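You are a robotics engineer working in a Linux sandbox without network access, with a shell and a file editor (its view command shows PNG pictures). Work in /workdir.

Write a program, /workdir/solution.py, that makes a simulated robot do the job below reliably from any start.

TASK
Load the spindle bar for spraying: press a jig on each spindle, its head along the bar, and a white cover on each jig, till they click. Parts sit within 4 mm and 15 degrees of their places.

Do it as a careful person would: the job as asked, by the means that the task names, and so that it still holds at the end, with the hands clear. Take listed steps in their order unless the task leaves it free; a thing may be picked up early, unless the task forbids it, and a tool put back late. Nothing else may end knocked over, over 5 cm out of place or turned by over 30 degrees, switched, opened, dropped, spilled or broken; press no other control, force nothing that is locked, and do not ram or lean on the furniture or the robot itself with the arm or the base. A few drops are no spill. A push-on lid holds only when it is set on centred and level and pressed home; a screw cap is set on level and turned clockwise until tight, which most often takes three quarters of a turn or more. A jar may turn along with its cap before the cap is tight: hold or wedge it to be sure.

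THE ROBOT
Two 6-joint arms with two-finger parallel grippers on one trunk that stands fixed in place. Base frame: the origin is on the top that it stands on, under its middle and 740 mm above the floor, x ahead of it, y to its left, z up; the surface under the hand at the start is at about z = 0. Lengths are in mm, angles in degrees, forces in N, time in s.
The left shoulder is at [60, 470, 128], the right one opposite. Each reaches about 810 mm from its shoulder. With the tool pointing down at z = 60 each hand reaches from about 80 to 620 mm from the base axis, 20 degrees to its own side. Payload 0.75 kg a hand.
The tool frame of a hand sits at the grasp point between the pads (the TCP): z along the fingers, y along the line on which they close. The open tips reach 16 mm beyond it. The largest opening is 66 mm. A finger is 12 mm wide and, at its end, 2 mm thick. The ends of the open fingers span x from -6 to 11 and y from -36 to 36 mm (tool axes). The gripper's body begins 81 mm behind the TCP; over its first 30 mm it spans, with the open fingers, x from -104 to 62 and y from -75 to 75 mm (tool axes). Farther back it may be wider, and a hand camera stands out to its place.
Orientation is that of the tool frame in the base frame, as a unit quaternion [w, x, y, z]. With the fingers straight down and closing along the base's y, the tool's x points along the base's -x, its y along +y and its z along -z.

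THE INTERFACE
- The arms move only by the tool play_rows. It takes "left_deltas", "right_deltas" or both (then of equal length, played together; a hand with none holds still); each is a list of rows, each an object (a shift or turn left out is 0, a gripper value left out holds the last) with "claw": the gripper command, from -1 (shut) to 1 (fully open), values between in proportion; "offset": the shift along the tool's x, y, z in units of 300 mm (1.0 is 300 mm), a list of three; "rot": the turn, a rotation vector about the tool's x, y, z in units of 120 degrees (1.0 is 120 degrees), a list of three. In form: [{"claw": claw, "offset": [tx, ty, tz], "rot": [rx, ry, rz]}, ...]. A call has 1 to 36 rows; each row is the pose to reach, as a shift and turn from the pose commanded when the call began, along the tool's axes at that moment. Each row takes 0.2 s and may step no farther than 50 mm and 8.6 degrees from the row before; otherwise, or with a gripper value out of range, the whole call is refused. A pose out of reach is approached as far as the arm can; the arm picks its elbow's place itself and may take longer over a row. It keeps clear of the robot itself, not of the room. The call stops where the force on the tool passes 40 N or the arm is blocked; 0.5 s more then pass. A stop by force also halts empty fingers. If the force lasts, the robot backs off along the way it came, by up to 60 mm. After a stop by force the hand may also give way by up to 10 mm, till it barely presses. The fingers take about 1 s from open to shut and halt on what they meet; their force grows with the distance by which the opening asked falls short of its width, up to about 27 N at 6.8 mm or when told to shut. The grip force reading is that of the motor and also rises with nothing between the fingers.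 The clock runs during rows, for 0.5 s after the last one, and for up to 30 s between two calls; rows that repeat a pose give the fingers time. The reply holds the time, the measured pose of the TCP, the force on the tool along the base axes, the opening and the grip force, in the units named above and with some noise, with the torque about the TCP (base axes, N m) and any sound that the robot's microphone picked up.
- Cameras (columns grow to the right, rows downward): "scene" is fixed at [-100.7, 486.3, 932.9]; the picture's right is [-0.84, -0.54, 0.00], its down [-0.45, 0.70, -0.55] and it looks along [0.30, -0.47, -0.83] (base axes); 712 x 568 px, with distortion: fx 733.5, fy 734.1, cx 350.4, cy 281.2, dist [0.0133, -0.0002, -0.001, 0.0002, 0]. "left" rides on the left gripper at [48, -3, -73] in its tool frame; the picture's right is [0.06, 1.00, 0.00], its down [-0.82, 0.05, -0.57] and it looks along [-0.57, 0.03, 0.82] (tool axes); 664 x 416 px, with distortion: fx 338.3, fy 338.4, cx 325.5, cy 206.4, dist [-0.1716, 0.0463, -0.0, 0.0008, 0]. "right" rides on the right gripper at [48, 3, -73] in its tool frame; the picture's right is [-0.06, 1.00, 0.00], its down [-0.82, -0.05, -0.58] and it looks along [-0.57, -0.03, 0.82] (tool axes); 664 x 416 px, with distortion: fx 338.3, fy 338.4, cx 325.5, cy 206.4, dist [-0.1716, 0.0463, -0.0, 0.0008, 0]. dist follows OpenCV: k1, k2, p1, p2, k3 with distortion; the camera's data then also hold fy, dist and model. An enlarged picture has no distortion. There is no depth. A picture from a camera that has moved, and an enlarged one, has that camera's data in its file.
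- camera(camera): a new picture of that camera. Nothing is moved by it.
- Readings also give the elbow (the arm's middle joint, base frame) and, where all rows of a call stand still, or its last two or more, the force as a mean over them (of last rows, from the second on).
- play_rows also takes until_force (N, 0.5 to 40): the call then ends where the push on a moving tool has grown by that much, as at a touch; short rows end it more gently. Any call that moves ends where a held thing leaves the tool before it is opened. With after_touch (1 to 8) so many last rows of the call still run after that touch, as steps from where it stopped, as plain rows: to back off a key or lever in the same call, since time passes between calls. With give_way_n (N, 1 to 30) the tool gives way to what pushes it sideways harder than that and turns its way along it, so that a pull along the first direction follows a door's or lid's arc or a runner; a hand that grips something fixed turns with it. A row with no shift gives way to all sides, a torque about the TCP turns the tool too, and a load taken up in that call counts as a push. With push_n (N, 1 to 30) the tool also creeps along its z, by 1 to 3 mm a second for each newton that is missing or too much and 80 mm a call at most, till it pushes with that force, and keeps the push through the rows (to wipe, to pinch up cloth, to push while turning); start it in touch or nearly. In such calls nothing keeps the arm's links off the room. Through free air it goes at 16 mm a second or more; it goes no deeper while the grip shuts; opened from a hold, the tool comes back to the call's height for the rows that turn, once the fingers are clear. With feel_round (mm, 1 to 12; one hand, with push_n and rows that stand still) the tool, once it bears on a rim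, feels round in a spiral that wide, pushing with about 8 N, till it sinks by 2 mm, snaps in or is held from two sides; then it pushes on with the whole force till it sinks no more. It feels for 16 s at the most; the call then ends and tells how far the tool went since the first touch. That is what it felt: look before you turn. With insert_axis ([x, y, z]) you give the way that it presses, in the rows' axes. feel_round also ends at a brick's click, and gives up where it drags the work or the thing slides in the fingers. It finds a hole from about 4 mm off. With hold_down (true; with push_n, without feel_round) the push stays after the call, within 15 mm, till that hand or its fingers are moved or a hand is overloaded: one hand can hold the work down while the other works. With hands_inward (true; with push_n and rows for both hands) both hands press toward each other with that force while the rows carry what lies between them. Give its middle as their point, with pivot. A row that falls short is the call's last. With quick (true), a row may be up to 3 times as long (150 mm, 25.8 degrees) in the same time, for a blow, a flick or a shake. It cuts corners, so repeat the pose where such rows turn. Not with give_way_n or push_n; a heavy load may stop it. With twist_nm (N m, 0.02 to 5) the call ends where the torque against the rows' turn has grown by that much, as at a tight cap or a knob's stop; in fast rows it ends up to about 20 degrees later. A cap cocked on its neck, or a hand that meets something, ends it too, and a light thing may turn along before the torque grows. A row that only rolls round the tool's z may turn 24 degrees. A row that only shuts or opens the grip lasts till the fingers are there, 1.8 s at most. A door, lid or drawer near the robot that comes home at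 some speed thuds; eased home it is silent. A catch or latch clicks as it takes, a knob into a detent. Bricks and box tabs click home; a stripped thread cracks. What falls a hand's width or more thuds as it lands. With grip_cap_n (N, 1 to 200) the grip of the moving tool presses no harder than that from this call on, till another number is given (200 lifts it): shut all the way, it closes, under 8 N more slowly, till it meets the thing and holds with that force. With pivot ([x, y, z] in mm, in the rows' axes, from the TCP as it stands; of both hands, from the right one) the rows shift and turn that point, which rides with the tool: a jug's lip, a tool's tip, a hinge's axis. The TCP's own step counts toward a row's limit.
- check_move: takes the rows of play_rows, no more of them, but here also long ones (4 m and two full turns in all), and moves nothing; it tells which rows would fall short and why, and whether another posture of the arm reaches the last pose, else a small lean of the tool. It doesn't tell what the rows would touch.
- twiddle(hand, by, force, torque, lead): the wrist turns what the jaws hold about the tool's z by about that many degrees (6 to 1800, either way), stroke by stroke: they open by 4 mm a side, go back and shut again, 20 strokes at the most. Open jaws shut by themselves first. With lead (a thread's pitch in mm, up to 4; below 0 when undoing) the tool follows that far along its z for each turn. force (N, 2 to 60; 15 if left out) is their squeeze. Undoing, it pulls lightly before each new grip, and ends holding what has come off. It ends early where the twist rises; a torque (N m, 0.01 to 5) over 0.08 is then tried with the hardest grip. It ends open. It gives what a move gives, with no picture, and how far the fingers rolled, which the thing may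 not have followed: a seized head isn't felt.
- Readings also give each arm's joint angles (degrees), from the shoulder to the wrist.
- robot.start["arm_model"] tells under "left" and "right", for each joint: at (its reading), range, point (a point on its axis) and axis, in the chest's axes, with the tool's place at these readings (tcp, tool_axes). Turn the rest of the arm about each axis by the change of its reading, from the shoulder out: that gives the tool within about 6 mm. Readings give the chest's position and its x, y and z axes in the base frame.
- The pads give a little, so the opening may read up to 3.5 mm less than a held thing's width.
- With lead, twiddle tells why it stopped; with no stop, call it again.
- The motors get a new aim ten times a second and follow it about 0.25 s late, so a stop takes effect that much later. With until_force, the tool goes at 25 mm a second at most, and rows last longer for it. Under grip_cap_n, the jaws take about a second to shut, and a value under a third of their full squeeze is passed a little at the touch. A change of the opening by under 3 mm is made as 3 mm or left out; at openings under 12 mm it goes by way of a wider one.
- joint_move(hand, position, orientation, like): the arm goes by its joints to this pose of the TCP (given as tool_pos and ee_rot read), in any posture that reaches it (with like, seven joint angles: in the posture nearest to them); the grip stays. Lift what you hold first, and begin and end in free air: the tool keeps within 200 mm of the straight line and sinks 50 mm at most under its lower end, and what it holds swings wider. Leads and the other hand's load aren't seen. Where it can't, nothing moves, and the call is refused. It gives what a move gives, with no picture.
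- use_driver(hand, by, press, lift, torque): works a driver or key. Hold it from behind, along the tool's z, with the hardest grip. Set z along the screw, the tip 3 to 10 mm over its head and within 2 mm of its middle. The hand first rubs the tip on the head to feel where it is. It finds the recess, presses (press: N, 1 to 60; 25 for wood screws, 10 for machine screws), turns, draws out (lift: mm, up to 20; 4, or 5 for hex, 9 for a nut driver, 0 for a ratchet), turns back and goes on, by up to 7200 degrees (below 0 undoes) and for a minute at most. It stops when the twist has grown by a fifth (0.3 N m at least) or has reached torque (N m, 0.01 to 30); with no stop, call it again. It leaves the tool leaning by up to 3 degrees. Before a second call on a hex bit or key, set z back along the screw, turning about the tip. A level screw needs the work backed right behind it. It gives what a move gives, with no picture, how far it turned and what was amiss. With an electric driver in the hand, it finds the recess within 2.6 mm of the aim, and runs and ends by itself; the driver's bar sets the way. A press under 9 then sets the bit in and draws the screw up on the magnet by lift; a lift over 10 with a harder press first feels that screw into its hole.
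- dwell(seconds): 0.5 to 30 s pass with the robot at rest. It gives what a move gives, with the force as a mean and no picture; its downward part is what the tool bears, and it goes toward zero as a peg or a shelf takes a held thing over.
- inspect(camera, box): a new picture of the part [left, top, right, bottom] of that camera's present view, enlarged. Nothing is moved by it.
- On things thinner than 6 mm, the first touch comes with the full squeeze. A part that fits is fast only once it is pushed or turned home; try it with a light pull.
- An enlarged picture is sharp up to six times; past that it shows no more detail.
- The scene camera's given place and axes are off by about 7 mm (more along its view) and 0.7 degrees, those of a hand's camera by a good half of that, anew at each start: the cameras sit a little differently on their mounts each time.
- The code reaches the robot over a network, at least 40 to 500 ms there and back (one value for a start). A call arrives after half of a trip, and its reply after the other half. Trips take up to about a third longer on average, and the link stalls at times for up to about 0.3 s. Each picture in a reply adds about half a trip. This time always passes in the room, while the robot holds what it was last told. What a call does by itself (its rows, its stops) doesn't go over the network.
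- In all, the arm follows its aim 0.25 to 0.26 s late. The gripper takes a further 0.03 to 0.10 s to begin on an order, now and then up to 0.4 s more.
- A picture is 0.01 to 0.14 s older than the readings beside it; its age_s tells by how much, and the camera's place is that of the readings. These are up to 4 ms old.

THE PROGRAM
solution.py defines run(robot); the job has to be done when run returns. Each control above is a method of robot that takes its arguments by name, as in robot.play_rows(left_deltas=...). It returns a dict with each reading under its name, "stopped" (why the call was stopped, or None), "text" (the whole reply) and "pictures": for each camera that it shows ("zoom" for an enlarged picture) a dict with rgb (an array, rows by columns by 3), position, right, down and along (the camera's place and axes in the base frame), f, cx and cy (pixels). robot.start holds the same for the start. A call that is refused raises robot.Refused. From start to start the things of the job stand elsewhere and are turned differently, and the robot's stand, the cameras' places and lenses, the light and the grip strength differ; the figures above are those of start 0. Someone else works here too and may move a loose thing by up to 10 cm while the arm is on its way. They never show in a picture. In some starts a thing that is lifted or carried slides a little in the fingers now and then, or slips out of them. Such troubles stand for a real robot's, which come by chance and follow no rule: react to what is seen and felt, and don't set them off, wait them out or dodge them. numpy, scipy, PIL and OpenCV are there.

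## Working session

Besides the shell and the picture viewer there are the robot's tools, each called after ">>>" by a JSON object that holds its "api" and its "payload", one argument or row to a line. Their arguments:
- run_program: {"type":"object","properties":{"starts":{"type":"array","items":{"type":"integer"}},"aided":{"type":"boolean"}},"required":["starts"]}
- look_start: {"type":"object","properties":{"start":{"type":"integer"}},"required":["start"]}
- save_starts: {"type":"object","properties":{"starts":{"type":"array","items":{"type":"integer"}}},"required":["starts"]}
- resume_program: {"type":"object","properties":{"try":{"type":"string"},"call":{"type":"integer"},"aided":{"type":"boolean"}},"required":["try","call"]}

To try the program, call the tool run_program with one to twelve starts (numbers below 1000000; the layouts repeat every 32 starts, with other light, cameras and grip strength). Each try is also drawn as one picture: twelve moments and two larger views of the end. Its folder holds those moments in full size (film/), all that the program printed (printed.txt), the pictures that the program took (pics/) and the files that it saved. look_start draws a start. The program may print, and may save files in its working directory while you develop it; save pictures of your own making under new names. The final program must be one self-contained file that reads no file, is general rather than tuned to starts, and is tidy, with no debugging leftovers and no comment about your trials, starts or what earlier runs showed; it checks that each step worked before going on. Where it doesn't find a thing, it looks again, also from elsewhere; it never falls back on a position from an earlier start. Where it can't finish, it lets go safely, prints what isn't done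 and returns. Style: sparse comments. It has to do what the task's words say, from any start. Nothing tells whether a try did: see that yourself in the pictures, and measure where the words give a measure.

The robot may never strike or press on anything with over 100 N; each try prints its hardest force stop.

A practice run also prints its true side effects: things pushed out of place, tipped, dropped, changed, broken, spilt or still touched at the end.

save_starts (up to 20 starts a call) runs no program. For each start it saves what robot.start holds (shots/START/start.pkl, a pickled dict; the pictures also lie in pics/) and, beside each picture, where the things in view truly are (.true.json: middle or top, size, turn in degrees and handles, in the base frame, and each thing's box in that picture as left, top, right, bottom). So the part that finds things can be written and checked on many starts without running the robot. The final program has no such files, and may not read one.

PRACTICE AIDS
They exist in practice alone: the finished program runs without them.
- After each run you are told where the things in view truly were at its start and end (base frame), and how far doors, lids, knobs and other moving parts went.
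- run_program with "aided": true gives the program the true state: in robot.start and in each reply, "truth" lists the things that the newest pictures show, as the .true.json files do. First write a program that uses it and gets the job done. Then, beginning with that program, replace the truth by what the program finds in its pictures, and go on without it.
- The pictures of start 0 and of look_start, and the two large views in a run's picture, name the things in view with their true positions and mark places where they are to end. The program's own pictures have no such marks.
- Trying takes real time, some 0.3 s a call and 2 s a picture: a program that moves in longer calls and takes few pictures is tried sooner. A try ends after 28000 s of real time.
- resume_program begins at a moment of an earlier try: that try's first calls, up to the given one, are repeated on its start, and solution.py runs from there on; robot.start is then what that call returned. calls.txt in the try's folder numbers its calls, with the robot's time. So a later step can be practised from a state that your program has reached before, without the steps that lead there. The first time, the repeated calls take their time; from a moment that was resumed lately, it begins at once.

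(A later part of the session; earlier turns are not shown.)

```bash
cd /workdir && cp solution.py old/solution_018.py && sed -n 1,45p runs/018_start0/log.txt | cut -c1-190; tail -8 runs/018_start0/log.txt | cut -c1-200; for s in 0 2 3 7; do echo == $s; grep -B7 TROUBLE runs/018_start$s/log.txt | grep -v '   F ' | cut -c1-190 | grep -E 'MOVE|TROUBLE|examine|grasp|in hand|!!|REPLAN'; done
```

```text
SURVEY 26 j[344, -5, 9]0.72 j[356, 349, 9]0.66 j[345, 251, 9]0.65 j[263, 40, 13]0.64 j[190, 248, 9]0.62 j[157, 92, 9]0.59 c[374, 125, 12]0.87 c[394, -304, 12]0.87 c[180, -264, 12]0.84 c[184,
MOVE right jig [156.7  92.2   9. ] 0 1.8 tip[ 0 -2 25] a[ 0.  -0.9 -0.5] x[ 0.   0.5 -0.9] 24.0 101.8
 examine 2 [-1.1  0.   0.6 -0.7  0.3  0.3] 0.77
[0][1] grasp [-0.4 -0.3 -0.  -0.1 -0.1 -0.1] [-2.9 -9.   0.1] opening 10.8 12 [-0.6 -0.1  0.1 -0.2 -0.1 -0.2] [-0.4 -0.6  2.2]
 in hand [-0.1 -0.2  0.6  1.  -0.1  0.4] 0.79 0.79 10.8
[2] in hand [ 0.   0.4  0.3  0.8 -0.1 -0.5] 0.86 0.86 10.8
[3] in hand [-0.   0.4  0.1  0.4  0.1 -0.3] 0.83 0.83 10.8
[4] target [ 0.1 -0.2  0.1] 0.61
   above [ 0.5  0.2 36.8  0.  -0.  -0.1] F [0.2 0.8 1.6]
   in [ 0.1 -0.  21.5  0.1 -0.1 -0.1] F [-0.3  0.4  1.7]
   down [ 0.5 -0.7  2.3 -0.4  0.2  0.2] F [-2.8 -1.3  7. ]
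   F 4 [0.2 0.6 7.8] -0.4
   F 8 [ 0.7  0.6 13.3] -0.6
   F 12 [-2.4 -1.8 16.9] -0.8
   F 16 [ 0.7 -0.8 19.6] -0.9
   !! right ['heard: snap'] None 178.6
   F 20 [-1.4 -2.4 24.4] -1.7
   pushed [-0.  -0.6  0.7 -0.   0.   0.3] F [-0.7 -0.5  1.5]
 seat True [ 0.  -1.  -0.3 -0.5 -0.   1. ] 0.65
[5]MOVE left jig [189.7 247.7   9. ] 2 1.2 tip[ 0 -1 25] a[ 0.  -0.7 -0.7] x[ 0.   0.7 -0.7] 24.0 55.0
 examine 2 [11.7 -2.6 -0.9 -0.  -9.6 -0.4] 0.03
[6][7]TROUBLE Lost a jig isn't where it was
  mounted jig 0 [0.  0.1 0.1 0.2 0.1 0.6] 0.61
SURVEY 25 j00.61 j[344, -5, 9]0.72 j[356, 349, 9]0.67 j[345, 251, 9]0.67 j[141, 271, 9]0.62 j[263, 40, 12]0.61 c[374, 125, 12]0.89 c[108, -9, 12]0.88 c[394, -304, 12]0.85 c[185, -16, 12]0.84
MOVE left jig [263.3  40.1  12. ] 2 1.3 tip[ 0 -2 25] a[ 0.  -0.9 -0.5] x[ 0.   0.5 -0.9] 24.0 261.5
 examine 2 [ 0.8 -1.4  0.2 -0.1 -0.3  1. ] 0.79
[8][9] grasp [-0.5 -0.1  0.1  0.2  0.1 -0.1] [ 0.4 -1.2  1.3] opening 10.8 12 [-1.3 -0.4  2.4  0.2  0.1 -0. ] [-0.5 -2.7  5.1]
 in hand [-0.3  0.5  1.   1.3  0.9  0.2] 0.86 0.86 10.8
[10] in hand [ 0.1 -0.1  0.   0.1 -0.2  0.5] 0.9 0.9 10.8
[11] in hand [-0.1  0.5 -0.   0.4  0.1  0.2] 0.91 0.91 10.8
[12] target [-0.   0.2 -0. ] 0.93
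   above [ 1.3 -0.6 35.5  0.   0.   0. ] F [ 3.3 -6.3 -2.5]
   in [ 0.3  0.4 21.3  0.1  0.2 -0. ] F [ 1.  -0.1  2.2]
   down [ 0.   0.2  1.8 -0.   0.1 -0.2] F [-1.7  5.2  1.6]
   F 4 [-4.2  8.   6.7] -0.6
   F 8 [-5.2  8.6 12.1] -1.1
   F 12 [-6.1  8.8 17.3] -1.3
   !! left ['heard: snap'] None 376.2
   F 16 [-6.8  9.8 20.2] -2.2
   pushed [-0.1 -0.6 -0.2 -0.  -0.   0.2] F [0.9 0.8 0.5]
 seat True [ 0.2 -2.1 -0.8 -0.7  0.  -0.2] 0.86
[13]MOVE left jig [355.6 348.8   9. ] 1 2.4 tip[ 0 -2 25] a[ 0.  -0.9 -0.5] x[ 0.   0.5 -0.9] 24.0 380.3
 examine 2 [-0.3 -1.4  0.  -0.1 -0.1  0. ] 0.75
[14][15] grasp [ 0.3 -0.3 -0.5 -0.1  0.  -0.1] [ 0.  -0.2 -3.4] opening 10.8 12 [ 0.7 -0.6 -1.2  0.   0.2  0.2] [-0.8  0.3 -0.5]
 in hand [-0.2  1.3  0.3  1.5  0.4  0.6] 0.83 0.83 10.8
 seat True [-0.4  0.7 -0.5  0.4  1.5 -0.8] 0.81
[108]  mounted cover 0 [-0.5  0.  -0.4 -0.3 -0.1 -0.1] 0.62
  mounted cover 1 [ 0.4  0.1 -0.5  1.2  0.2 -0.6] 0.63
  mounted cover 2 [ 0.2 -0.  -0.9 -1.2 -0.1 -0.7] 0.63
  mounted cover 3 [ 0.1  0.1 -1.2 -0.5  0.2 -1.1] 0.62
  mounted cover 4 [ 0.1 -0.1 -1.   0.2 -0.1 -0.2] 0.68
  mounted cover 5 [ 0.1  0.1 -1.5 -0.4  0.  -0.2] 0.73
SURVEY 26 j00.61 j40.83 j10.83 j50.84 j30.84 j20.86 c20.63 c50.73 c10.63 c30.62 c40.68 c00.62
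== 0
   !! right ['heard: snap'] None 178.6
[5]MOVE left jig [189.7 247.7   9. ] 2 1.2 tip[ 0 -1 25] a[ 0.  -0.7 -0.7] x[ 0.   0.7 -0.7] 24.0 55.0
 examine 2 [11.7 -2.6 -0.9 -0.  -9.6 -0.4] 0.03
[6][7]TROUBLE Lost a jig isn't where it was
== 2
[18]MOVE left jig [429.5 198.5  30.4] (array([150., 200.]), array([ 0., -1.,  0.])) 8.3 tip[ 0  5 31] a[0.  0.7 0.7] x[ 0.   0.7 -0.7] 24.0 284.0
 examine 2 [ 0.5 -1.7 -1.7 -0.4 -0.5  1.1] 0.66
[19][20] grasp [-0.7  0.1  0.4  0.2 -0.1 -0. ] [-2.9  2.3  1.2] opening 10.6 12 [-1.  -0.3  1.   0.1 -0.   0.1] [-4.1  2.9  0.4]
 in hand [ 0.3  0.3 -0.4  2.6  0.7 -0.1] 0.72 0.72 10.6
[21]TROUBLE NoWay no free way
   !! left ['heard: pop'] None 310.1
 REPLAN (array([150., 200.]), array([ 0., -1.,  0.])) 6.9
   !! left ['heard: thud'] None 314.6
 in hand [ -1.3 -18.3  -8.  -31.4   0.7   0.1] 0.46 0.57 10.7
[22]TROUBLE NoWay no place for a jig as it is held
TROUBLE NoWay no place for a jig as it is held
   !! right ['heard: snap'] None 851.2
[71]MOVE right cover [155.9  54.7  12.1] (array([120.,  40.]), array([ 0. , -0.4,  0.9])) 6.8 tip[ 0  1 -1] a[ 0.   0.9 -0.3] x[-1.  0. -0.] 44.5 855.0
 examine 2 [ 1.1 -1.7  2.  -0.1  0.5  0.3] 0.67
[72][73] grasp [ 0.1  0.6 -0.1 -0.  -0.1  0. ] [ 0.6 10.7 -0.6] opening 0.3 32.5 [-0.2 -0.5 -1.4 -0.1 -0.3  0.3] [0.5 6.3 0.3]
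TROUBLE Lost the fingers didn't close on a cover
MOVE right cover [169.8 -89.9  12.1] (array([120., -80.]), array([ 0. , -0.4,  0.9])) 7.9 tip[0 0 0] a[ 0.3  0.9 -0.3] x[-1.   0.2 -0.1] 44.5 972.5
 examine 2 [ 0.4 -0.2 -0.1 -0.   0.1  0.1] 0.47
[74][75] grasp [-0.1  0.5  0.2 -0.1  0.1 -0.1] [ 1.3 -3.4  0.5] opening 0.0 32.5 [-1.5  0.1  0.1  0.2 -0.1  0.3] [-0.4 -2.2  2.1]
TROUBLE Lost the fingers didn't close on a cover
== 3
   !! left ['heard: snap'] None 291.5
[18]MOVE right jig [189.   73.5   9. ] 1 5.1 tip[ 0 -3 50] a[ 0.  -1.  -0.2] x[ 0.   0.2 -1. ] 22.5 208.0
 examine 1 [ 1.2  0.6 -5.4  1.3  1.7 -2.5] 0.1
[19]TROUBLE Lost a jig isn't where it was
[36]MOVE left jig [257.7 323.6   9. ] (array([185. , 203.3]), array([0. , 1. , 0.1])) 14.1 tip[ 0 -3 13] a[ 0.  -1.   0.3] x[ 0.  -0.3 -1. ] 24.0 493.3
 examine 2 [ 0.   0.3 -0.3  0.3  0.1  0.1] 0.65
[37][38] grasp [ 0.1  0.7 -0.5  0.  -0.3  0.1] [-0.2  0.3  3.3] opening 10.8 12 [ 0.7  0.7  0.  -0.1 -0.1 -0. ] [-0.8 -0.9  1.8]
 in hand [ 1.1  0.3 -0.3  0.4 -0.1  0.1] 0.8 0.8 10.6
[39] in hand [ 0.   0.  -0.1  0.1  0.  -0.6] 0.83 0.83 10.6
MOVE right jig [160.  160.1   9. ] 0 1.4 tip[ 0 -2 25] a[ 0.  -0.8 -0.6] x[ 0.   0.6 -0.8] 24.0 588.6
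TROUBLE NoWay no free way
   !! right ['heard: snap'] None 1152.8
[96]MOVE right cover [ 195.7 -280.5   12.1] (array([240., -40.]), array([0., 1., 0.])) 43.7 tip[0 6 0] a[ 0. -1. -0.] x[ 1.  0. -0.] 40.5 1156.9
 examine 2 [-0.2  0.2  0.2  0.2 -0.1 -0.1] 0.86
[97][98] grasp [ 0.5  0.2  0.5  0.1  0.1 -0.3] [ 1.   2.5 -0.8] opening 7.4 28.5 [-0.6 10.2 -8.1 -2.3 -1.  -0. ] [-3.5  8.  17. ]
TROUBLE Lost the fingers didn't close on a cover
== 7
   !! right ['heard: snap'] None 183.4
[5]MOVE left jig [134.3 197.3   9. ] 4 3.8 tip[ 0 -2 25] a[ 0.  -0.9 -0.5] x[ 0.   0.5 -0.9] 24.0 55.6
 examine 2 [-0.2 -0.5  0.6 -0.2 -0.1 -0.1] 0.37
[6][7]TROUBLE Lost a jig isn't where it was
```

```bash
cd /workdir && cat > sh.py <<'E'
import sys,cv2,numpy as np
ims=[]
for a in sys.argv[1:]:
    d,ks=a.split(':'); r,s=d.split('/')
    for k in ks.split(','):
        for n in (range(int(k.split('-')[0]),int(k.split('-')[1])+1) if '-' in k else [int(k)]):
            im=cv2.imread(f'/workdir/runs/{int(r):03d}_start{s}/shot{n:03d}.jpg'); im=cv2.resize(im,(300,300),interpolation=cv2.INTER_AREA); cv2.putText(im,d,(4,294),0,.5,(0,0,255),2); ims.append(im)
ims+=[ims[0]*0]*(-len(ims)%5)
cv2.imwrite('/workdir/v/a.jpg',np.vstack([np.hstack(ims[k:k+5]) for k in range(0,len(ims),5)]))
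E
python sh.py 18/2:19-22,72-75 18/3:97,98,19 18/7:6,7; grep -A14 'TROUBLE NoWay no free way' runs/018_start2/log.txt | cut -c1-330; grep -n SURVEY runs/018_start2/log.txt runs/018_start7/log.txt runs/018_start3/log.txt | cut -c1-330; awk '$2>300 && $2<335' runs/018_start2/calls.txt | tr '\n' ';'
```

```text
[21]TROUBLE NoWay no free way
   !! left ['heard: pop'] None 310.1
 REPLAN (array([150., 200.]), array([ 0., -1.,  0.])) 6.9
   !! left ['heard: thud'] None 314.6
 in hand [ -1.3 -18.3  -8.  -31.4   0.7   0.1] 0.46 0.57 10.7
[22]TROUBLE NoWay no place for a jig as it is held
TROUBLE NoWay no place for a jig as it is held
  mounted jig 2 [-0.1 -0.2  0.  -0.1  0.2 -0.3] 0.68
  mounted jig 3 [-0.2  0.  -0.3  0.   0.  -0.5] 0.7
  mounted jig 4 [-0.4 -0.2 -1.1 -0.9 -0.   4.1] 0.22
SURVEY 25 j30.70 j20.68 j[370, 120, 15]0.73 j[300, 150, 34]0.71 j[223, -9, 21]0.65 j[438, 353, 50]0.65 c[156, 55, 12]0.82 c[210, -230, 12]0.81 c[170, -90, 12]0.80 c[278, 9, 12]0.78 c[284, -200, 19]0.65 c[325, -197, 19]0.62
MOVE right jig [223.3  -8.9  20.7] 0 0.8 tip[ 0  6 22] a[ 0.   0.8 -0.6] x[-0.  -0.6 -0.8] 24.0 423.6
 examine 2 [-0.1  0.7  1.1  0.8  0.5 -1.5] 0.69
[23][24] grasp [ 0.1 -1.1 -0.   0.2  0.1 -0.2] [-0.4  0.3 -3.4] opening 10.7 12 [ 0.9 -1.5 -0.4  0.2  0.2 -0.1] [-1.4  0.5 -0.1]
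 in hand [ 0.7  0.6  0.4 -0.8 -1.1 -1. ] 0.82 0.82 10.7
runs/018_start2/log.txt:1:SURVEY 26 j[369, 31, 9]0.73 j[370, 120, 15]0.72 j[429, 198, 30]0.67 j[139, 286, 9]0.67 j[182, 17, 9]0.63 j[437, 353, 50]0.63 c[278, 9, 12]0.87 c[170, -90, 12]0.85 c[210, -229, 12]0.84 c[156, 55, 12]0.81 c[325, -197, 19]0.62 c[284, -199, 19]0.62
runs/018_start2/log.txt:72:SURVEY 25 j30.70 j20.68 j[370, 120, 15]0.73 j[300, 150, 34]0.71 j[223, -9, 21]0.65 j[438, 353, 50]0.65 c[156, 55, 12]0.82 c[210, -230, 12]0.81 c[170, -90, 12]0.80 c[278, 9, 12]0.78 c[284, -200, 19]0.65 c[325, -197, 19]0.62
runs/018_start2/log.txt:208:SURVEY 26 j30.68 j20.64 j50.66 j40.66 j00.77 j10.72 c10.67 c00.63 c[170, -90, 12]0.88 c[278, 9, 12]0.84 c[209, -229, 12]0.84
runs/018_start2/log.txt:219:SURVEY 26 j30.64 j20.61 j50.65 j40.62 j00.77 j10.72 c10.61 c00.61 c[232, -14, 12]0.86 c[209, -229, 12]0.86 c[278, 9, 12]0.86
runs/018_start2/log.txt:282:SURVEY 26 j30.64 j20.66 j50.65 j40.62 j00.77 j10.72 c10.61 c00.69 c50.73 c40.70 c30.68 c[142, 64, 12]0.77
runs/018_start2/log.txt:307:SURVEY 26 j30.64 j20.66 j50.65 j40.62 j00.77 j10.72 c10.64 c00.61 c50.68 c40.67 c30.65 c20.65
runs/018_start7/log.txt:1:SURVEY 26 j[134, 197, 9]0.64 j[389, 317, 9]0.64 j[192, 26, 9]0.61 j[252, 312, 9]0.60 j[281, 375, 9]0.56 j[126, -130, 9]0.54 c[224, 206, 12]0.84 c[421, -323, 12]0.83 c[268, -376, 12]0.81 c[299, -8, 15]0.81 c[373, 15, 12]0.80 c[148, -166, 12]0.76
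runs/018_start7/log.txt:23:SURVEY 25 j10.59 j[281, 375, 9]0.62 j[124, 149, 9]0.61 j[252, 312, 9]0.61 j[389, 317, 9]0.60 j[126, -129, 9]0.52 c[224, 206, 12]0.86 c[373, 15, 12]0.83 c[268, -376, 12]0.82 c[421, -323, 12]0.79 c[148, -167, 12]0.76 c[299, -8, 15]0.76
runs/018_start7/log.txt:228:SURVEY 26 j10.59 j50.78 j00.73 j30.74 j40.80 j20.88 c50.67 c40.59 c10.59 c20.56 c00.56 c30.53
runs/018_start3/log.txt:1:SURVEY 26 j[302, 440, 9]0.70 j[139, 328, 9]0.70 j[189, 73, 9]0.70 j[126, 159, 9]0.69 j[336, 174, 9]0.69 j[257, 324, 9]0.64 c[204, -44, 12]0.86 c[343, -325, 12]0.86 c[99, -32, 12]0.84 c[49, -138, 12]0.83 c[276, -297, 12]0.80 c[196, -280, 12]0.78
runs/018_start3/log.txt:63:SURVEY 25 j30.71 j50.63 j20.69 j[167, 125, 9]0.76 j[337, 174, 9]0.65 j[258, 324, 9]0.63 c[99, -32, 12]0.87 c[204, -45, 12]0.85 c[49, -138, 12]0.84 c[343, -326, 12]0.81 c[196, -280, 12]0.78 c[275, -298, 12]0.76
runs/018_start3/log.txt:245:SURVEY 26 j30.66 j50.63 j20.69 j10.85 j40.87 j00.76 c50.77 c40.79 c00.68 c10.73 c20.69 c[198, -284, 12]0.83
runs/018_start3/log.txt:272:SURVEY 26 j30.66 j50.63 j20.69 j10.85 j40.87 j00.76 c50.71 c40.70 c00.68 c10.67 c20.65 c30.67
195 300.6 s play_rows;196 301.6 s play_rows;197 302.7 s play_rows;198 304.1 s play_rows;199 306.0 s play_rows;200 306.1 s camera;201 307.9 s play_rows;202 310.1 s play_rows;203 314.6 s play_rows;204 314.6 s camera;205 316.9 s play_rows;206 319.0 s play_rows;207 321.3 s play_rows;208 325.8 s play_rows;209 328.6 s play_rows;210 331.1 s play_rows;211 332.3 s play_rows;212 333.4 s play_rows;
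```

View /workdir/v/a.jpg

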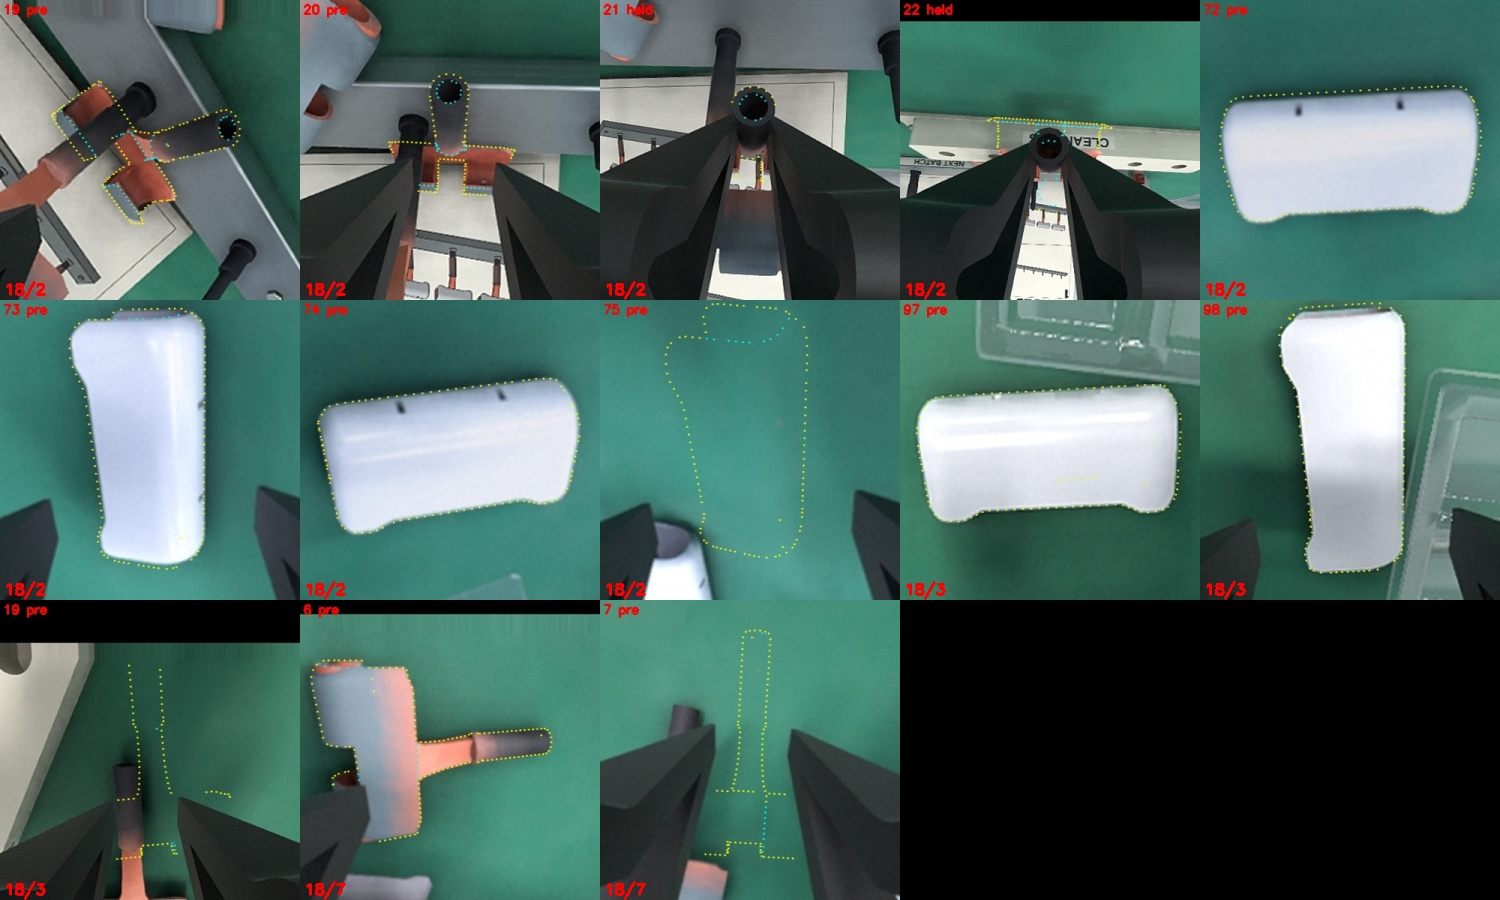

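```bash
cd /workdir && awk '$2>860 && $2<985' runs/018_start2/calls.txt | grep camera | tr '\n' ';'; sed -n '196,200p;219,222p' runs/018_start2/log.txt | cut -c1-200; grep -A8 "didn't close" runs/018_start3/log.txt | grep -v mounted | cut -c1-200;  sed -n '246,256p' runs/018_start3/log.txt | cut -c1-200; python - <<'E'
import glob,cv2,numpy as np,re
L=[l.split() for l in open('/workdir/runs/018_start2/calls.txt') if 'camera' in l]
ks=[int(l[0]) for l in L if 866<float(l[1])<975]
fs=[f for k in ks for f in glob.glob(f'/workdir/runs/018_start2/pics/{k:03d}_*.png')]
ims=[cv2.resize(cv2.imread(f),None,fx=.55,fy=.55,interpolation=cv2.INTER_AREA) for f in fs[::2]][:12]
print(len(fs))
cv2.imwrite('/workdir/v/a.jpg',np.vstack([np.hstack(ims[k:k+4]) for k in range(0,12,4)]))
E
```

```text
574 862.9 s camera;591 887.7 s camera;593 889.5 s camera;595 892.3 s camera;597 894.6 s camera;599 898.3 s camera;601 901.2 s camera;604 907.8 s camera;606 911.9 s camera;609 915.6 s camera;611 917.5 s camera;613 920.3 s camera;615 923.2 s camera;618 927.9 s camera;620 930.6 s camera;622 932.5 s camera;624 935.5 s camera;626 937.8 s camera;629 942.6 s camera;631 945.9 s camera;634 951.7 s camera;637 956.2 s camera;639 959.1 s camera;641 961.5 s camera;643 964.2 s camera;645 967.3 s camera;648 972.5 s camera;   pushed [1.5 3.1 0.1 0.4 0.4 0.5] F [ 1.5  0.9 -2.1]
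 seat True [ 0.9  1.  -0.2  1.3  0.8  1.7] 0.78
[71]MOVE right cover [155.9  54.7  12.1] (array([120.,  40.]), array([ 0. , -0.4,  0.9])) 6.8 tip[ 0  1 -1] a[ 0.   0.9 -0.3] x[-1.  0. -0.] 44.5 855.0
 examine 2 [ 1.1 -1.7  2.  -0.1  0.5  0.3] 0.67
[72][73] grasp [ 0.1  0.6 -0.1 -0.  -0.1  0. ] [ 0.6 10.7 -0.6] opening 0.3 32.5 [-0.2 -0.5 -1.4 -0.1 -0.3  0.3] [0.5 6.3 0.3]
SURVEY 26 j30.64 j20.61 j50.65 j40.62 j00.77 j10.72 c10.61 c00.61 c[232, -14, 12]0.86 c[209, -229, 12]0.86 c[278, 9, 12]0.86
MOVE left cover [231.6 -13.9  12.1] (array([160.,   0.]), array([ 0. , -0.4,  0.9])) 6.8 tip[ 0  1 -1] a[ 0.   0.9 -0.3] x[ 1. -0.  0.] 44.5 1062.4
 examine 2 [-1.2 -0.3  0.2 -0.3 -0.  -0.3] 0.9
[76][77] grasp [-0.1 -0.8  0.6  0.2  0.2 -0.4] [-0.9  5.1  0.5] opening 33.4 32.5 [-1.2 -0.1  0.3  0.1 -0.1 -0.3] [-0.5  2.9  1.1]
TROUBLE Lost the fingers didn't close on a cover
SURVEY 26 j30.66 j50.63 j20.69 j10.85 j40.87 j00.76 c50.77 c40.79 c00.68 c10.73 c20.69 c[198, -284, 12]0.83
MOVE right cover [ 197.5 -284.3   12.1] (array([ 240., -320.]), array([0. , 0.4, 0.9])) 11.0 tip[0 0 0] a[-0.3 -0.9 -0.3] x[-1.   0.2  0.1] 44.5 1280.6
MOVE right cover [ 197.5 -284.3   12.1] (array([ 240., -320.]), array([0. , 0.4, 0.9])) 11.0 tip[0 0 0] a[-0.3 -0.9 -0.3] x[-1.   0.2  0.1] 44.5 1280.6
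 examine 2 [ 0.7 -0.6  0.5  0.2  0.1  0. ] 0.88
[99][100] grasp [-0.4  0.1  0.9 -0.2  0.1  0.2] [ 0.3 -0.4  1. ] opening 33.6 32.5 [-0.5  0.4  1.  -0.2 -0.1  0.2] [-0.2  0.4  1.7]
 in hand [ 2.  -1.1  0.8  0.4  0.1 -0.8] 0.92 0.92 33.6
[101] in hand [ 0.1 -0.   0.1  0.4 -0.  -0.2] 0.87 0.87 33.6
[102] down [-0.2  0.3 -0.1  0.  -0.2 -0.2] [-0.4 -0.4  0.2] 2.5 -0.2
MOVE right cover [ 240.  -320.    15.7] 3 1.9 tip[ 3  0 -4] a[ 0.5  0.  -0.9] x[0.9 0.  0.5] 36.2 1333.5
 examine 2 [-2.9  0.9 -0.7 -0.3  0.4  0.7] 0.88
[103][104] grasp [ 0.2  0.2  0.  -0.   0.1 -0.1] [0.4 1.  1.9] opening 23.7 24.2 [-0.3  0.4  0.7 -0.1 -0.1 -0.1] [0.6 1.4 5. ]
 in hand [-0.7 -0.3 -1.8 -0.2 -0.1 -0.2] 0.87 0.87 23.7
[105] in hand [-0.2 -0.3 -0.5 -2.  -1.1  0.3] 0.77 0.77 23.7
9Traceback (most recent call last):
  File "<stdin>", line 7, in <module>
    return _nx.concatenate(arrs, 1, dtype=dtype, casting=casting)
           ~~~~~~~~~~~~~~~^^^^^^^^^^^^^^^^^^^^^^^^^^^^^^^^^^^^^^^
ValueError: need at least one array to concatenate
```

View /workdir/v/a.jpg

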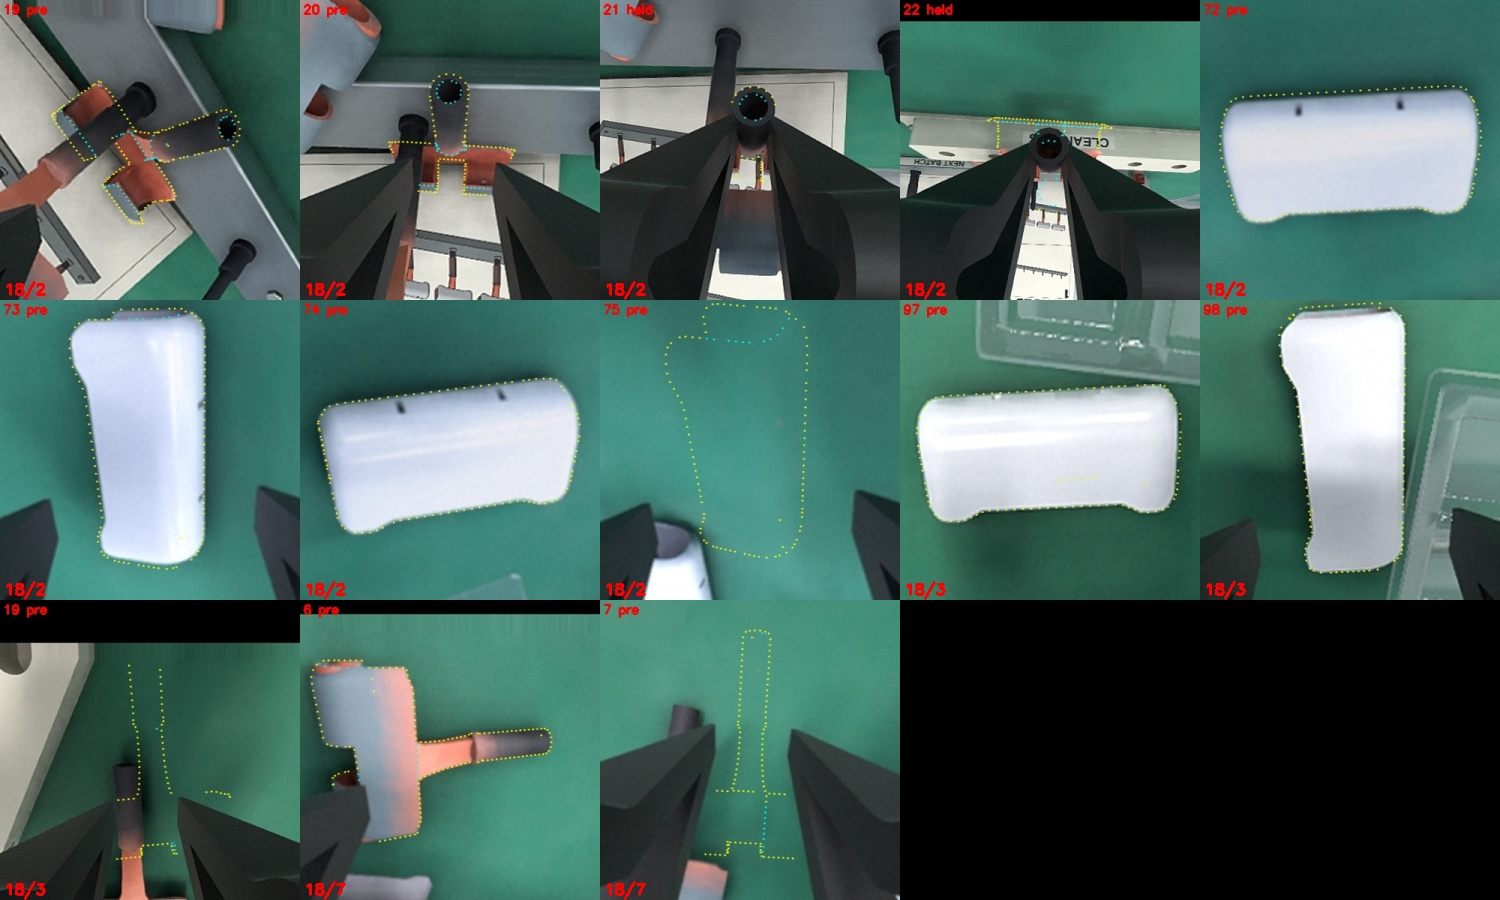

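```bash
cd /workdir && wc -l src/*.py exp/base.py && cat src/a_geom.py src/b_shapes.py
```

```text
  128 src/a_geom.py
  156 src/b_shapes.py
  150 src/c_view.py
  267 src/d_fit.py
  166 src/e_scene.py
  209 src/f_arm.py
  289 src/g_plan.py
  337 src/h_job.py
   37 exp/base.py
 1739 total
"""Loads the spindle bar: six jigs onto the spindles, then six covers onto the jigs.

Lengths are in mm, angles in degrees, poses are 4x4 matrices in the base frame.
"""
import contextlib
import functools
import itertools

import cv2
import numpy as np
from scipy import ndimage
from scipy.spatial import cKDTree
from scipy.spatial.transform import Rotation

inv = np.linalg.inv
norm = np.linalg.norm
UP = np.array([0.0, 0.0, 1.0])
SIDES = ("left", "right")


# ---------------------------------------------------------------- geometry

def rot(vector):
    return cv2.Rodrigues(np.radians(np.asarray(vector, float)))[0]


def rotvec(R):
    return np.degrees(Rotation.from_matrix(R).as_rotvec())


def spin(axis, angle):
    """Rotation matrices about the coordinate axis 0, 1 or 2; angle may be an array."""
    angle = np.radians(np.asarray(angle, float))
    i, j = (axis + 1) % 3, (axis + 2) % 3
    R = np.zeros(angle.shape + (3, 3))
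    R[..., axis, axis] = 1
    R[..., i, i] = R[..., j, j] = np.cos(angle)
    R[..., j, i] = np.sin(angle)
    R[..., i, j] = -R[..., j, i]
    return R


def pose(R=np.eye(3), p=(0, 0, 0)):
    R, p = np.asarray(R, float), np.asarray(p, float)
    T = np.zeros(np.broadcast_shapes(R.shape[:-2], p.shape[:-1]) + (4, 4))
    T[..., :3, :3], T[..., :3, 3], T[..., 3, 3] = R, p, 1
    return T


def shift(*p):
    return pose(p=np.ravel(p))


def raised(T, by):
    return shift(0, 0, by) @ T


def apply(T, points):
    return np.asarray(points, float) @ np.swapaxes(T[..., :3, :3], -1, -2) + (
        T[..., None, :3, 3] if np.ndim(points) > 1 else T[..., :3, 3])


def unit(v):
    v = np.asarray(v, float)
    return v / np.maximum(norm(v, axis=-1, keepdims=True), 1e-12)


def angle_between(a, b):
    return np.degrees(np.arccos(np.clip(np.sum(unit(a) * unit(b), -1), -1, 1)))


def gap(A, B):
    """Distance and angle between two poses."""
    cos = (np.sum(A[..., :3, :3] * B[..., :3, :3], (-1, -2)) - 1) / 2
    return norm(A[..., :3, 3] - B[..., :3, 3], axis=-1), np.degrees(np.arccos(np.clip(cos, -1, 1)))


def blend(A, B, fractions):
    t = np.asarray(fractions, float)[:, None]
    turn = Rotation.from_rotvec(t * np.radians(rotvec(A[:3, :3].T @ B[:3, :3]))).as_matrix()
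    return pose(A[:3, :3] @ turn, A[:3, 3] + t * (B[:3, 3] - A[:3, 3]))


def grid(*axes):
    return np.stack(np.meshgrid(*axes, indexing="ij"), -1).reshape(-1, len(axes)).astype(float)


# ---------------------------------------------------------------- kinematics

SHOULDER = {"left": np.array([60.0, 470.0, 128.0]), "right": np.array([60.0, -470.0, 128.0])}
UPPER_ARM, UPPER_BEND, FOREARM, HAND = 305.85, 11.227, 300.0, 199.744
LIMITS = np.array([[-150, 150], [-90, 66], [12, 165], [-160, 160], [14, 120], [-166, 166]], float)
WRIST_TO_TOOL = np.array([[0.0, 0, 1], [0, 1, 0], [-1, 0, 0]])


def forward(side, q):
    """Tool pose, elbow and wrist point for joint angles q (..., 6)."""
    q = np.asarray(q, float)
    swing = spin(2, q[..., 0])
    elbow = SHOULDER[side] + UPPER_ARM * (swing @ spin(1, q[..., 1] + UPPER_BEND))[..., 2]
    R = swing @ spin(1, q[..., 1] + q[..., 2] - 90)
    wrist = elbow + FOREARM * R[..., 0]
    R = R @ spin(0, q[..., 3]) @ spin(1, q[..., 4]) @ spin(0, q[..., 5])
    return pose(R @ WRIST_TO_TOOL, wrist + HAND * R[..., 0]), elbow, wrist


def inverse(side, T):
    """Joint angles (elbow up, wrist bent down) for tool poses; NaN where out of reach."""
    w = T[..., :3, 3] - HAND * T[..., :3, 2] - SHOULDER[side]
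    d = norm(w, axis=-1)
    d = np.where((d > 100) & (d < UPPER_ARM + FOREARM - 0.5), d, np.nan)
    lift = np.degrees(np.arccos((UPPER_ARM ** 2 + d * d - FOREARM ** 2) / (2 * UPPER_ARM * d)))
    knee = np.degrees(np.arccos((UPPER_ARM ** 2 + FOREARM ** 2 - d * d) / (2 * UPPER_ARM * FOREARM)))
    q1 = np.degrees(np.arctan2(w[..., 1], w[..., 0]))
    q2 = np.degrees(np.arctan2(np.hypot(w[..., 0], w[..., 1]), w[..., 2])) - lift - UPPER_BEND
    q3 = 180 - knee + UPPER_BEND
    M = np.swapaxes(spin(2, q1) @ spin(1, q2 + q3 - 90), -1, -2) @ T[..., :3, :3] @ WRIST_TO_TOOL.T
    q4 = np.degrees(np.arctan2(M[..., 1, 0], -M[..., 2, 0]))
    q5 = np.degrees(np.arccos(np.clip(M[..., 0, 0], -1, 1)))
    q6 = np.degrees(np.arctan2(M[..., 0, 1], M[..., 0, 2]))
    return np.stack([q1, q2, q3, q4, q5, q6], -1)


def room(q, limits=LIMITS):
    """How far these joint angles are from the limits; below 0 where out of reach."""
    return np.nan_to_num(np.minimum(q - limits[:, 0], limits[:, 1] - q).min(-1), nan=-99.0)



# ---------------------------------------------------------------- shapes

def refine(sheet, step):
    """Subdivides a grid of vertices (m, n, k) until no edge is longer than step."""
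    for _ in range(2):
        counts = np.ceil(norm(np.diff(sheet[..., :3], axis=0), axis=-1).max(1) / step).clip(1).astype(int)
        strips = [np.linspace(a, b, n, endpoint=False) for a, b, n in zip(sheet, sheet[1:], counts)]
        sheet = np.concatenate(strips + [sheet[-1:]]).swapaxes(0, 1)
    return sheet


def thin_out(points, cell):
    """Indices of one point per cell."""
    key = np.floor(points / cell).astype(np.int64) @ [1 << 40, 1 << 20, 1]
    return np.unique(key, return_index=True)[1]


def lathe(profile, x=0.0, y=0.0, segments=16):
    a = np.linspace(0, 2 * np.pi, segments + 1)
    return np.array([np.c_[x + r * np.cos(a), y + r * np.sin(a), np.full(len(a), z)] for r, z in profile])


def plate(x, y, z):
    return grid(x, y, [z]).reshape(2, 2, 3)


def box_sides(x, y, z):
    ring = [(x[0], y[0]), (x[1], y[0]), (x[1], y[1]), (x[0], y[1]), (x[0], y[0])]
    return np.array([[(*corner, height) for corner in ring] for height in z], float)


def arch(x, half, top, rise, feet, power=2.4):
    """U-shaped section at x, from the foot at -y over the top to the foot at +y."""
    a = np.linspace(np.pi, 0, 13)
    y = half * np.sign(np.cos(a)) * np.abs(np.cos(a)) ** (2 / power)
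    z = top - rise + rise * np.abs(np.sin(a)) ** (2 / power)
    return np.c_[np.full(15, x), np.r_[-half, y, half], np.r_[feet[0], z, feet[1]]]


class Shape:
    """A body made of sheets: its possible outline edges, surface points and distance field."""

    def __init__(self, outlined, plain=(), step=2.5, field=True):
        edges = [self.edges_of(refine(sheet, step)) for sheet in outlined]
        self.edge_at, self.edge_along, self.side_a, self.side_b = np.concatenate(edges, 1)
        fine = np.vstack([refine(s, step * 0.28).reshape(-1, 3) for s in [*outlined, *plain]])
        self.points = fine[thin_out(fine, step)]
        self.low, self.high = fine.min(0), fine.max(0)
        self.centre = (self.low + self.high) / 2
        self.radius = norm(self.points - self.centre, axis=1).max()
        self.field = None
        if field:
            self.corner = self.low - 16
            empty = np.ones(np.ceil(self.high - self.low + 33).astype(int), bool)
            empty[tuple(np.rint(fine - self.corner).astype(int).T)] = False
            self.field = ndimage.distance_transform_edt(empty).astype(np.float32)

    @staticmethod
    def edges_of(sheet):
        found = []
        for s in (sheet, sheet.swapaxes(0, 1)):
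            at, along = (s[:, 1:] + s[:, :-1]) / 2, np.diff(s, axis=1)
            across = np.diff(at, axis=0)
            if np.allclose(s[0], s[-1]):
                sides = across, -np.roll(across, 1, 0)
                at, along = at[:-1], along[:-1]
            else:
                sides = np.concatenate([across, -across[-1:]]), np.concatenate([across[:1], -across])
            found.append(np.reshape([at, along, *sides], (4, -1, 3)))
        return np.concatenate(found, 1)

    def distance(self, points):
        """Distance from the surface, good up to 16 mm."""
        index = np.rint(points - self.corner).astype(np.int32)
        return self.field[tuple(np.clip(index[..., k], 0, self.field.shape[k] - 1) for k in range(3))]

    def hides(self, points, directions):
        """Whether rays from these points run into the body."""
        steps = np.arange(0, 1.4 * self.radius, 1.1, dtype=np.float32)[:, None, None]
        return (self.distance(points.astype(np.float32) + steps * directions.astype(np.float32)) < 0.5).any(0)


def jig_shape():
    """Origin at the socket's mouth, z up the stem, x along the head, the long wall at +y."""
    socket = lathe([(3.8, 0), (6, 0), (6, 36), (6.3, 36.6), (6.3, 39.6), (3.5, 41.6)])
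    neck = np.array([box_sides((-w, w), y, [z])[0] for z, w, y in
                     [(41, 5, (-2.6, 3.2)), (55, 5.3, (2.7, 6.8)), (64, 6.3, (5.9, 9.1)), (68, 7.6, (7.2, 9.7))]])
    sections = [(8, 100, 78, 68), (26, 100, 78, 68), (30, 99.6, 79, 69.5), (33, 96.5, 80, 70)]
    heads = [np.array([arch(sign * x, 9.8, top, top - 90, feet) for x, top, *feet in sections]) for sign in (-1, 1)]
    bridge = grid([-8, 8], [9.8], [68, 91]).reshape(2, 2, 3)
    ribs = [grid([x], [-8.5, 8.5], [79, 85]).reshape(2, 2, 3) for x in (-9, 9)]
    return Shape([socket, neck, *heads, bridge], ribs)


def cover_shape():
    """Origin in the middle, x along the cover, z toward its crown."""
    half = [(19.5, 12.1, 15.5, -13), (26.5, 12.1, 15.5, -15.8), (29, 12.1, 15.5, -15.8),
            (33.1, 11.1, 15.2, -15.4), (35.1, 10.5, 12.5, -13.4), (36.1, 9.9, 10.8, -11.1)]
    sections = [(-x, *rest) for x, *rest in half[::-1]] + half
    return Shape([np.array([arch(x, w, top, top - 3.3, (foot, foot), 3.0) for x, w, top, foot in sections])])


JIG, COVER = jig_shape(), cover_shape()

# The bar, rack and tray have x along their length and the origin on the table.
PINS = 90.0 * (np.arange(6) - 2.5)
BAR_TOP, SEAT_HEIGHT, PIN_TOP = 16.0, 36.0, 68.0
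COVER_HEIGHT = 88.0     # of a seated cover's middle over its jig's origin
PIN = [(6.5, 16), (6.5, 19), (5, 19), (5, SEAT_HEIGHT), (3.1, SEAT_HEIGHT), (3.1, 64), (1.5, PIN_TOP)]
BAR = Shape([plate((-275, 275), (-25, 25), BAR_TOP)] + [lathe(PIN, x) for x in PINS],
            [box_sides((-275, 275), (-25, 25), (0, BAR_TOP))], step=3.5, field=False)
SPINDLE = Shape([lathe(PIN)], field=False)
HOLES = 44.0 * (np.arange(6) - 2.5)
RACK = Shape([plate((-135, 135), (-20, 20), 30)],
             [box_sides((-135, 135), (-20, 20), (0, 30)), plate((-152, 152), (-20, 20), 5)], step=3.5, field=False)
TRAY = Shape([plate((-88.5, 88.5), (-66.5, 66.5), 15)],
             [box_sides((-88.5, 88.5), (-66.5, 66.5), (0, 15))], step=4, field=False)
# The leaflet is a tent; its origin is the middle of its front foot, and it faces +y.
LEAFLET = Shape([np.array([[(x, 0, 0), (x, -96, 265)] for x in (-210, 210)], float)],
                [np.array([[(x, -193, 0), (x, -96, 265)] for x in (-210, 210)], float)], step=7, field=False)

# Sections of a finger in tool axes: z, x from and to, y from and to (outward from the pad).
FINGER = np.array([(-73, -21, 21, 5, 26), (-58, -21, 21, 5, 26), (-50, -28, 28, 4.5, 26), (-42, -27, 27, 4, 24.5),
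                   (-35, -24, 21.5, 3.4, 22), (-20, -17.5, 16.5, 2.3, 17), (0, -10, 12.5, 1, 9), (16, -3.5, 8.5, 0, 2)])
FINGER_TIP = np.array([2.5, 0.0, 16.0])
HAND_BOXES = np.array([((-18, -76, -99), (28, 76, -73)), ((18, -14, -96), (64, 14, -69)),
                       ((-108, -23, -139), (-40, 23, -95)), ((-43, -22, -135), (15, 22, -85)),
                       ((-44, -44, -240), (44, 44, -132))], float)


def finger_corners(opening, sign, grow=0.0):
    return np.array([[(x, sign * (opening / 2 + y), z + grow) for x in (x0 - grow, x1 + grow) for y in (y0 - grow, y1 + grow)]
                     for z, x0, x1, y0, y1 in FINGER])


def hand_corners(opening):
    boxes = [grid(*box.T) for box in HAND_BOXES]
    return np.vstack([finger_corners(opening, sign).reshape(-1, 3) for sign in (-1, 1)] + boxes)


def box_distance(outside):
    """Signed distance from the overshoots along three axes."""
    return np.sqrt(sum(np.maximum(d, 0) ** 2 for d in outside)) + np.minimum(np.maximum.reduce(outside), 0)


def finger_distance(points, opening):
    x, y, z = points[..., 0], np.abs(points[..., 1]) - opening / 2, points[..., 2]
    x0, x1, y0, y1 = (np.interp(z, FINGER[:, 0], FINGER[:, k]) for k in range(1, 5))
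    return box_distance([0.93 * np.maximum(x0 - x, x - x1), np.maximum(y0 - y, 0.93 * (y - y1)), np.maximum(z - 16, -73 - z)])


def body_distance(points):
    return np.minimum.reduce([box_distance([np.maximum(low[k] - points[..., k], points[..., k] - high[k]) for k in range(3)])
                              for low, high in HAND_BOXES])
```

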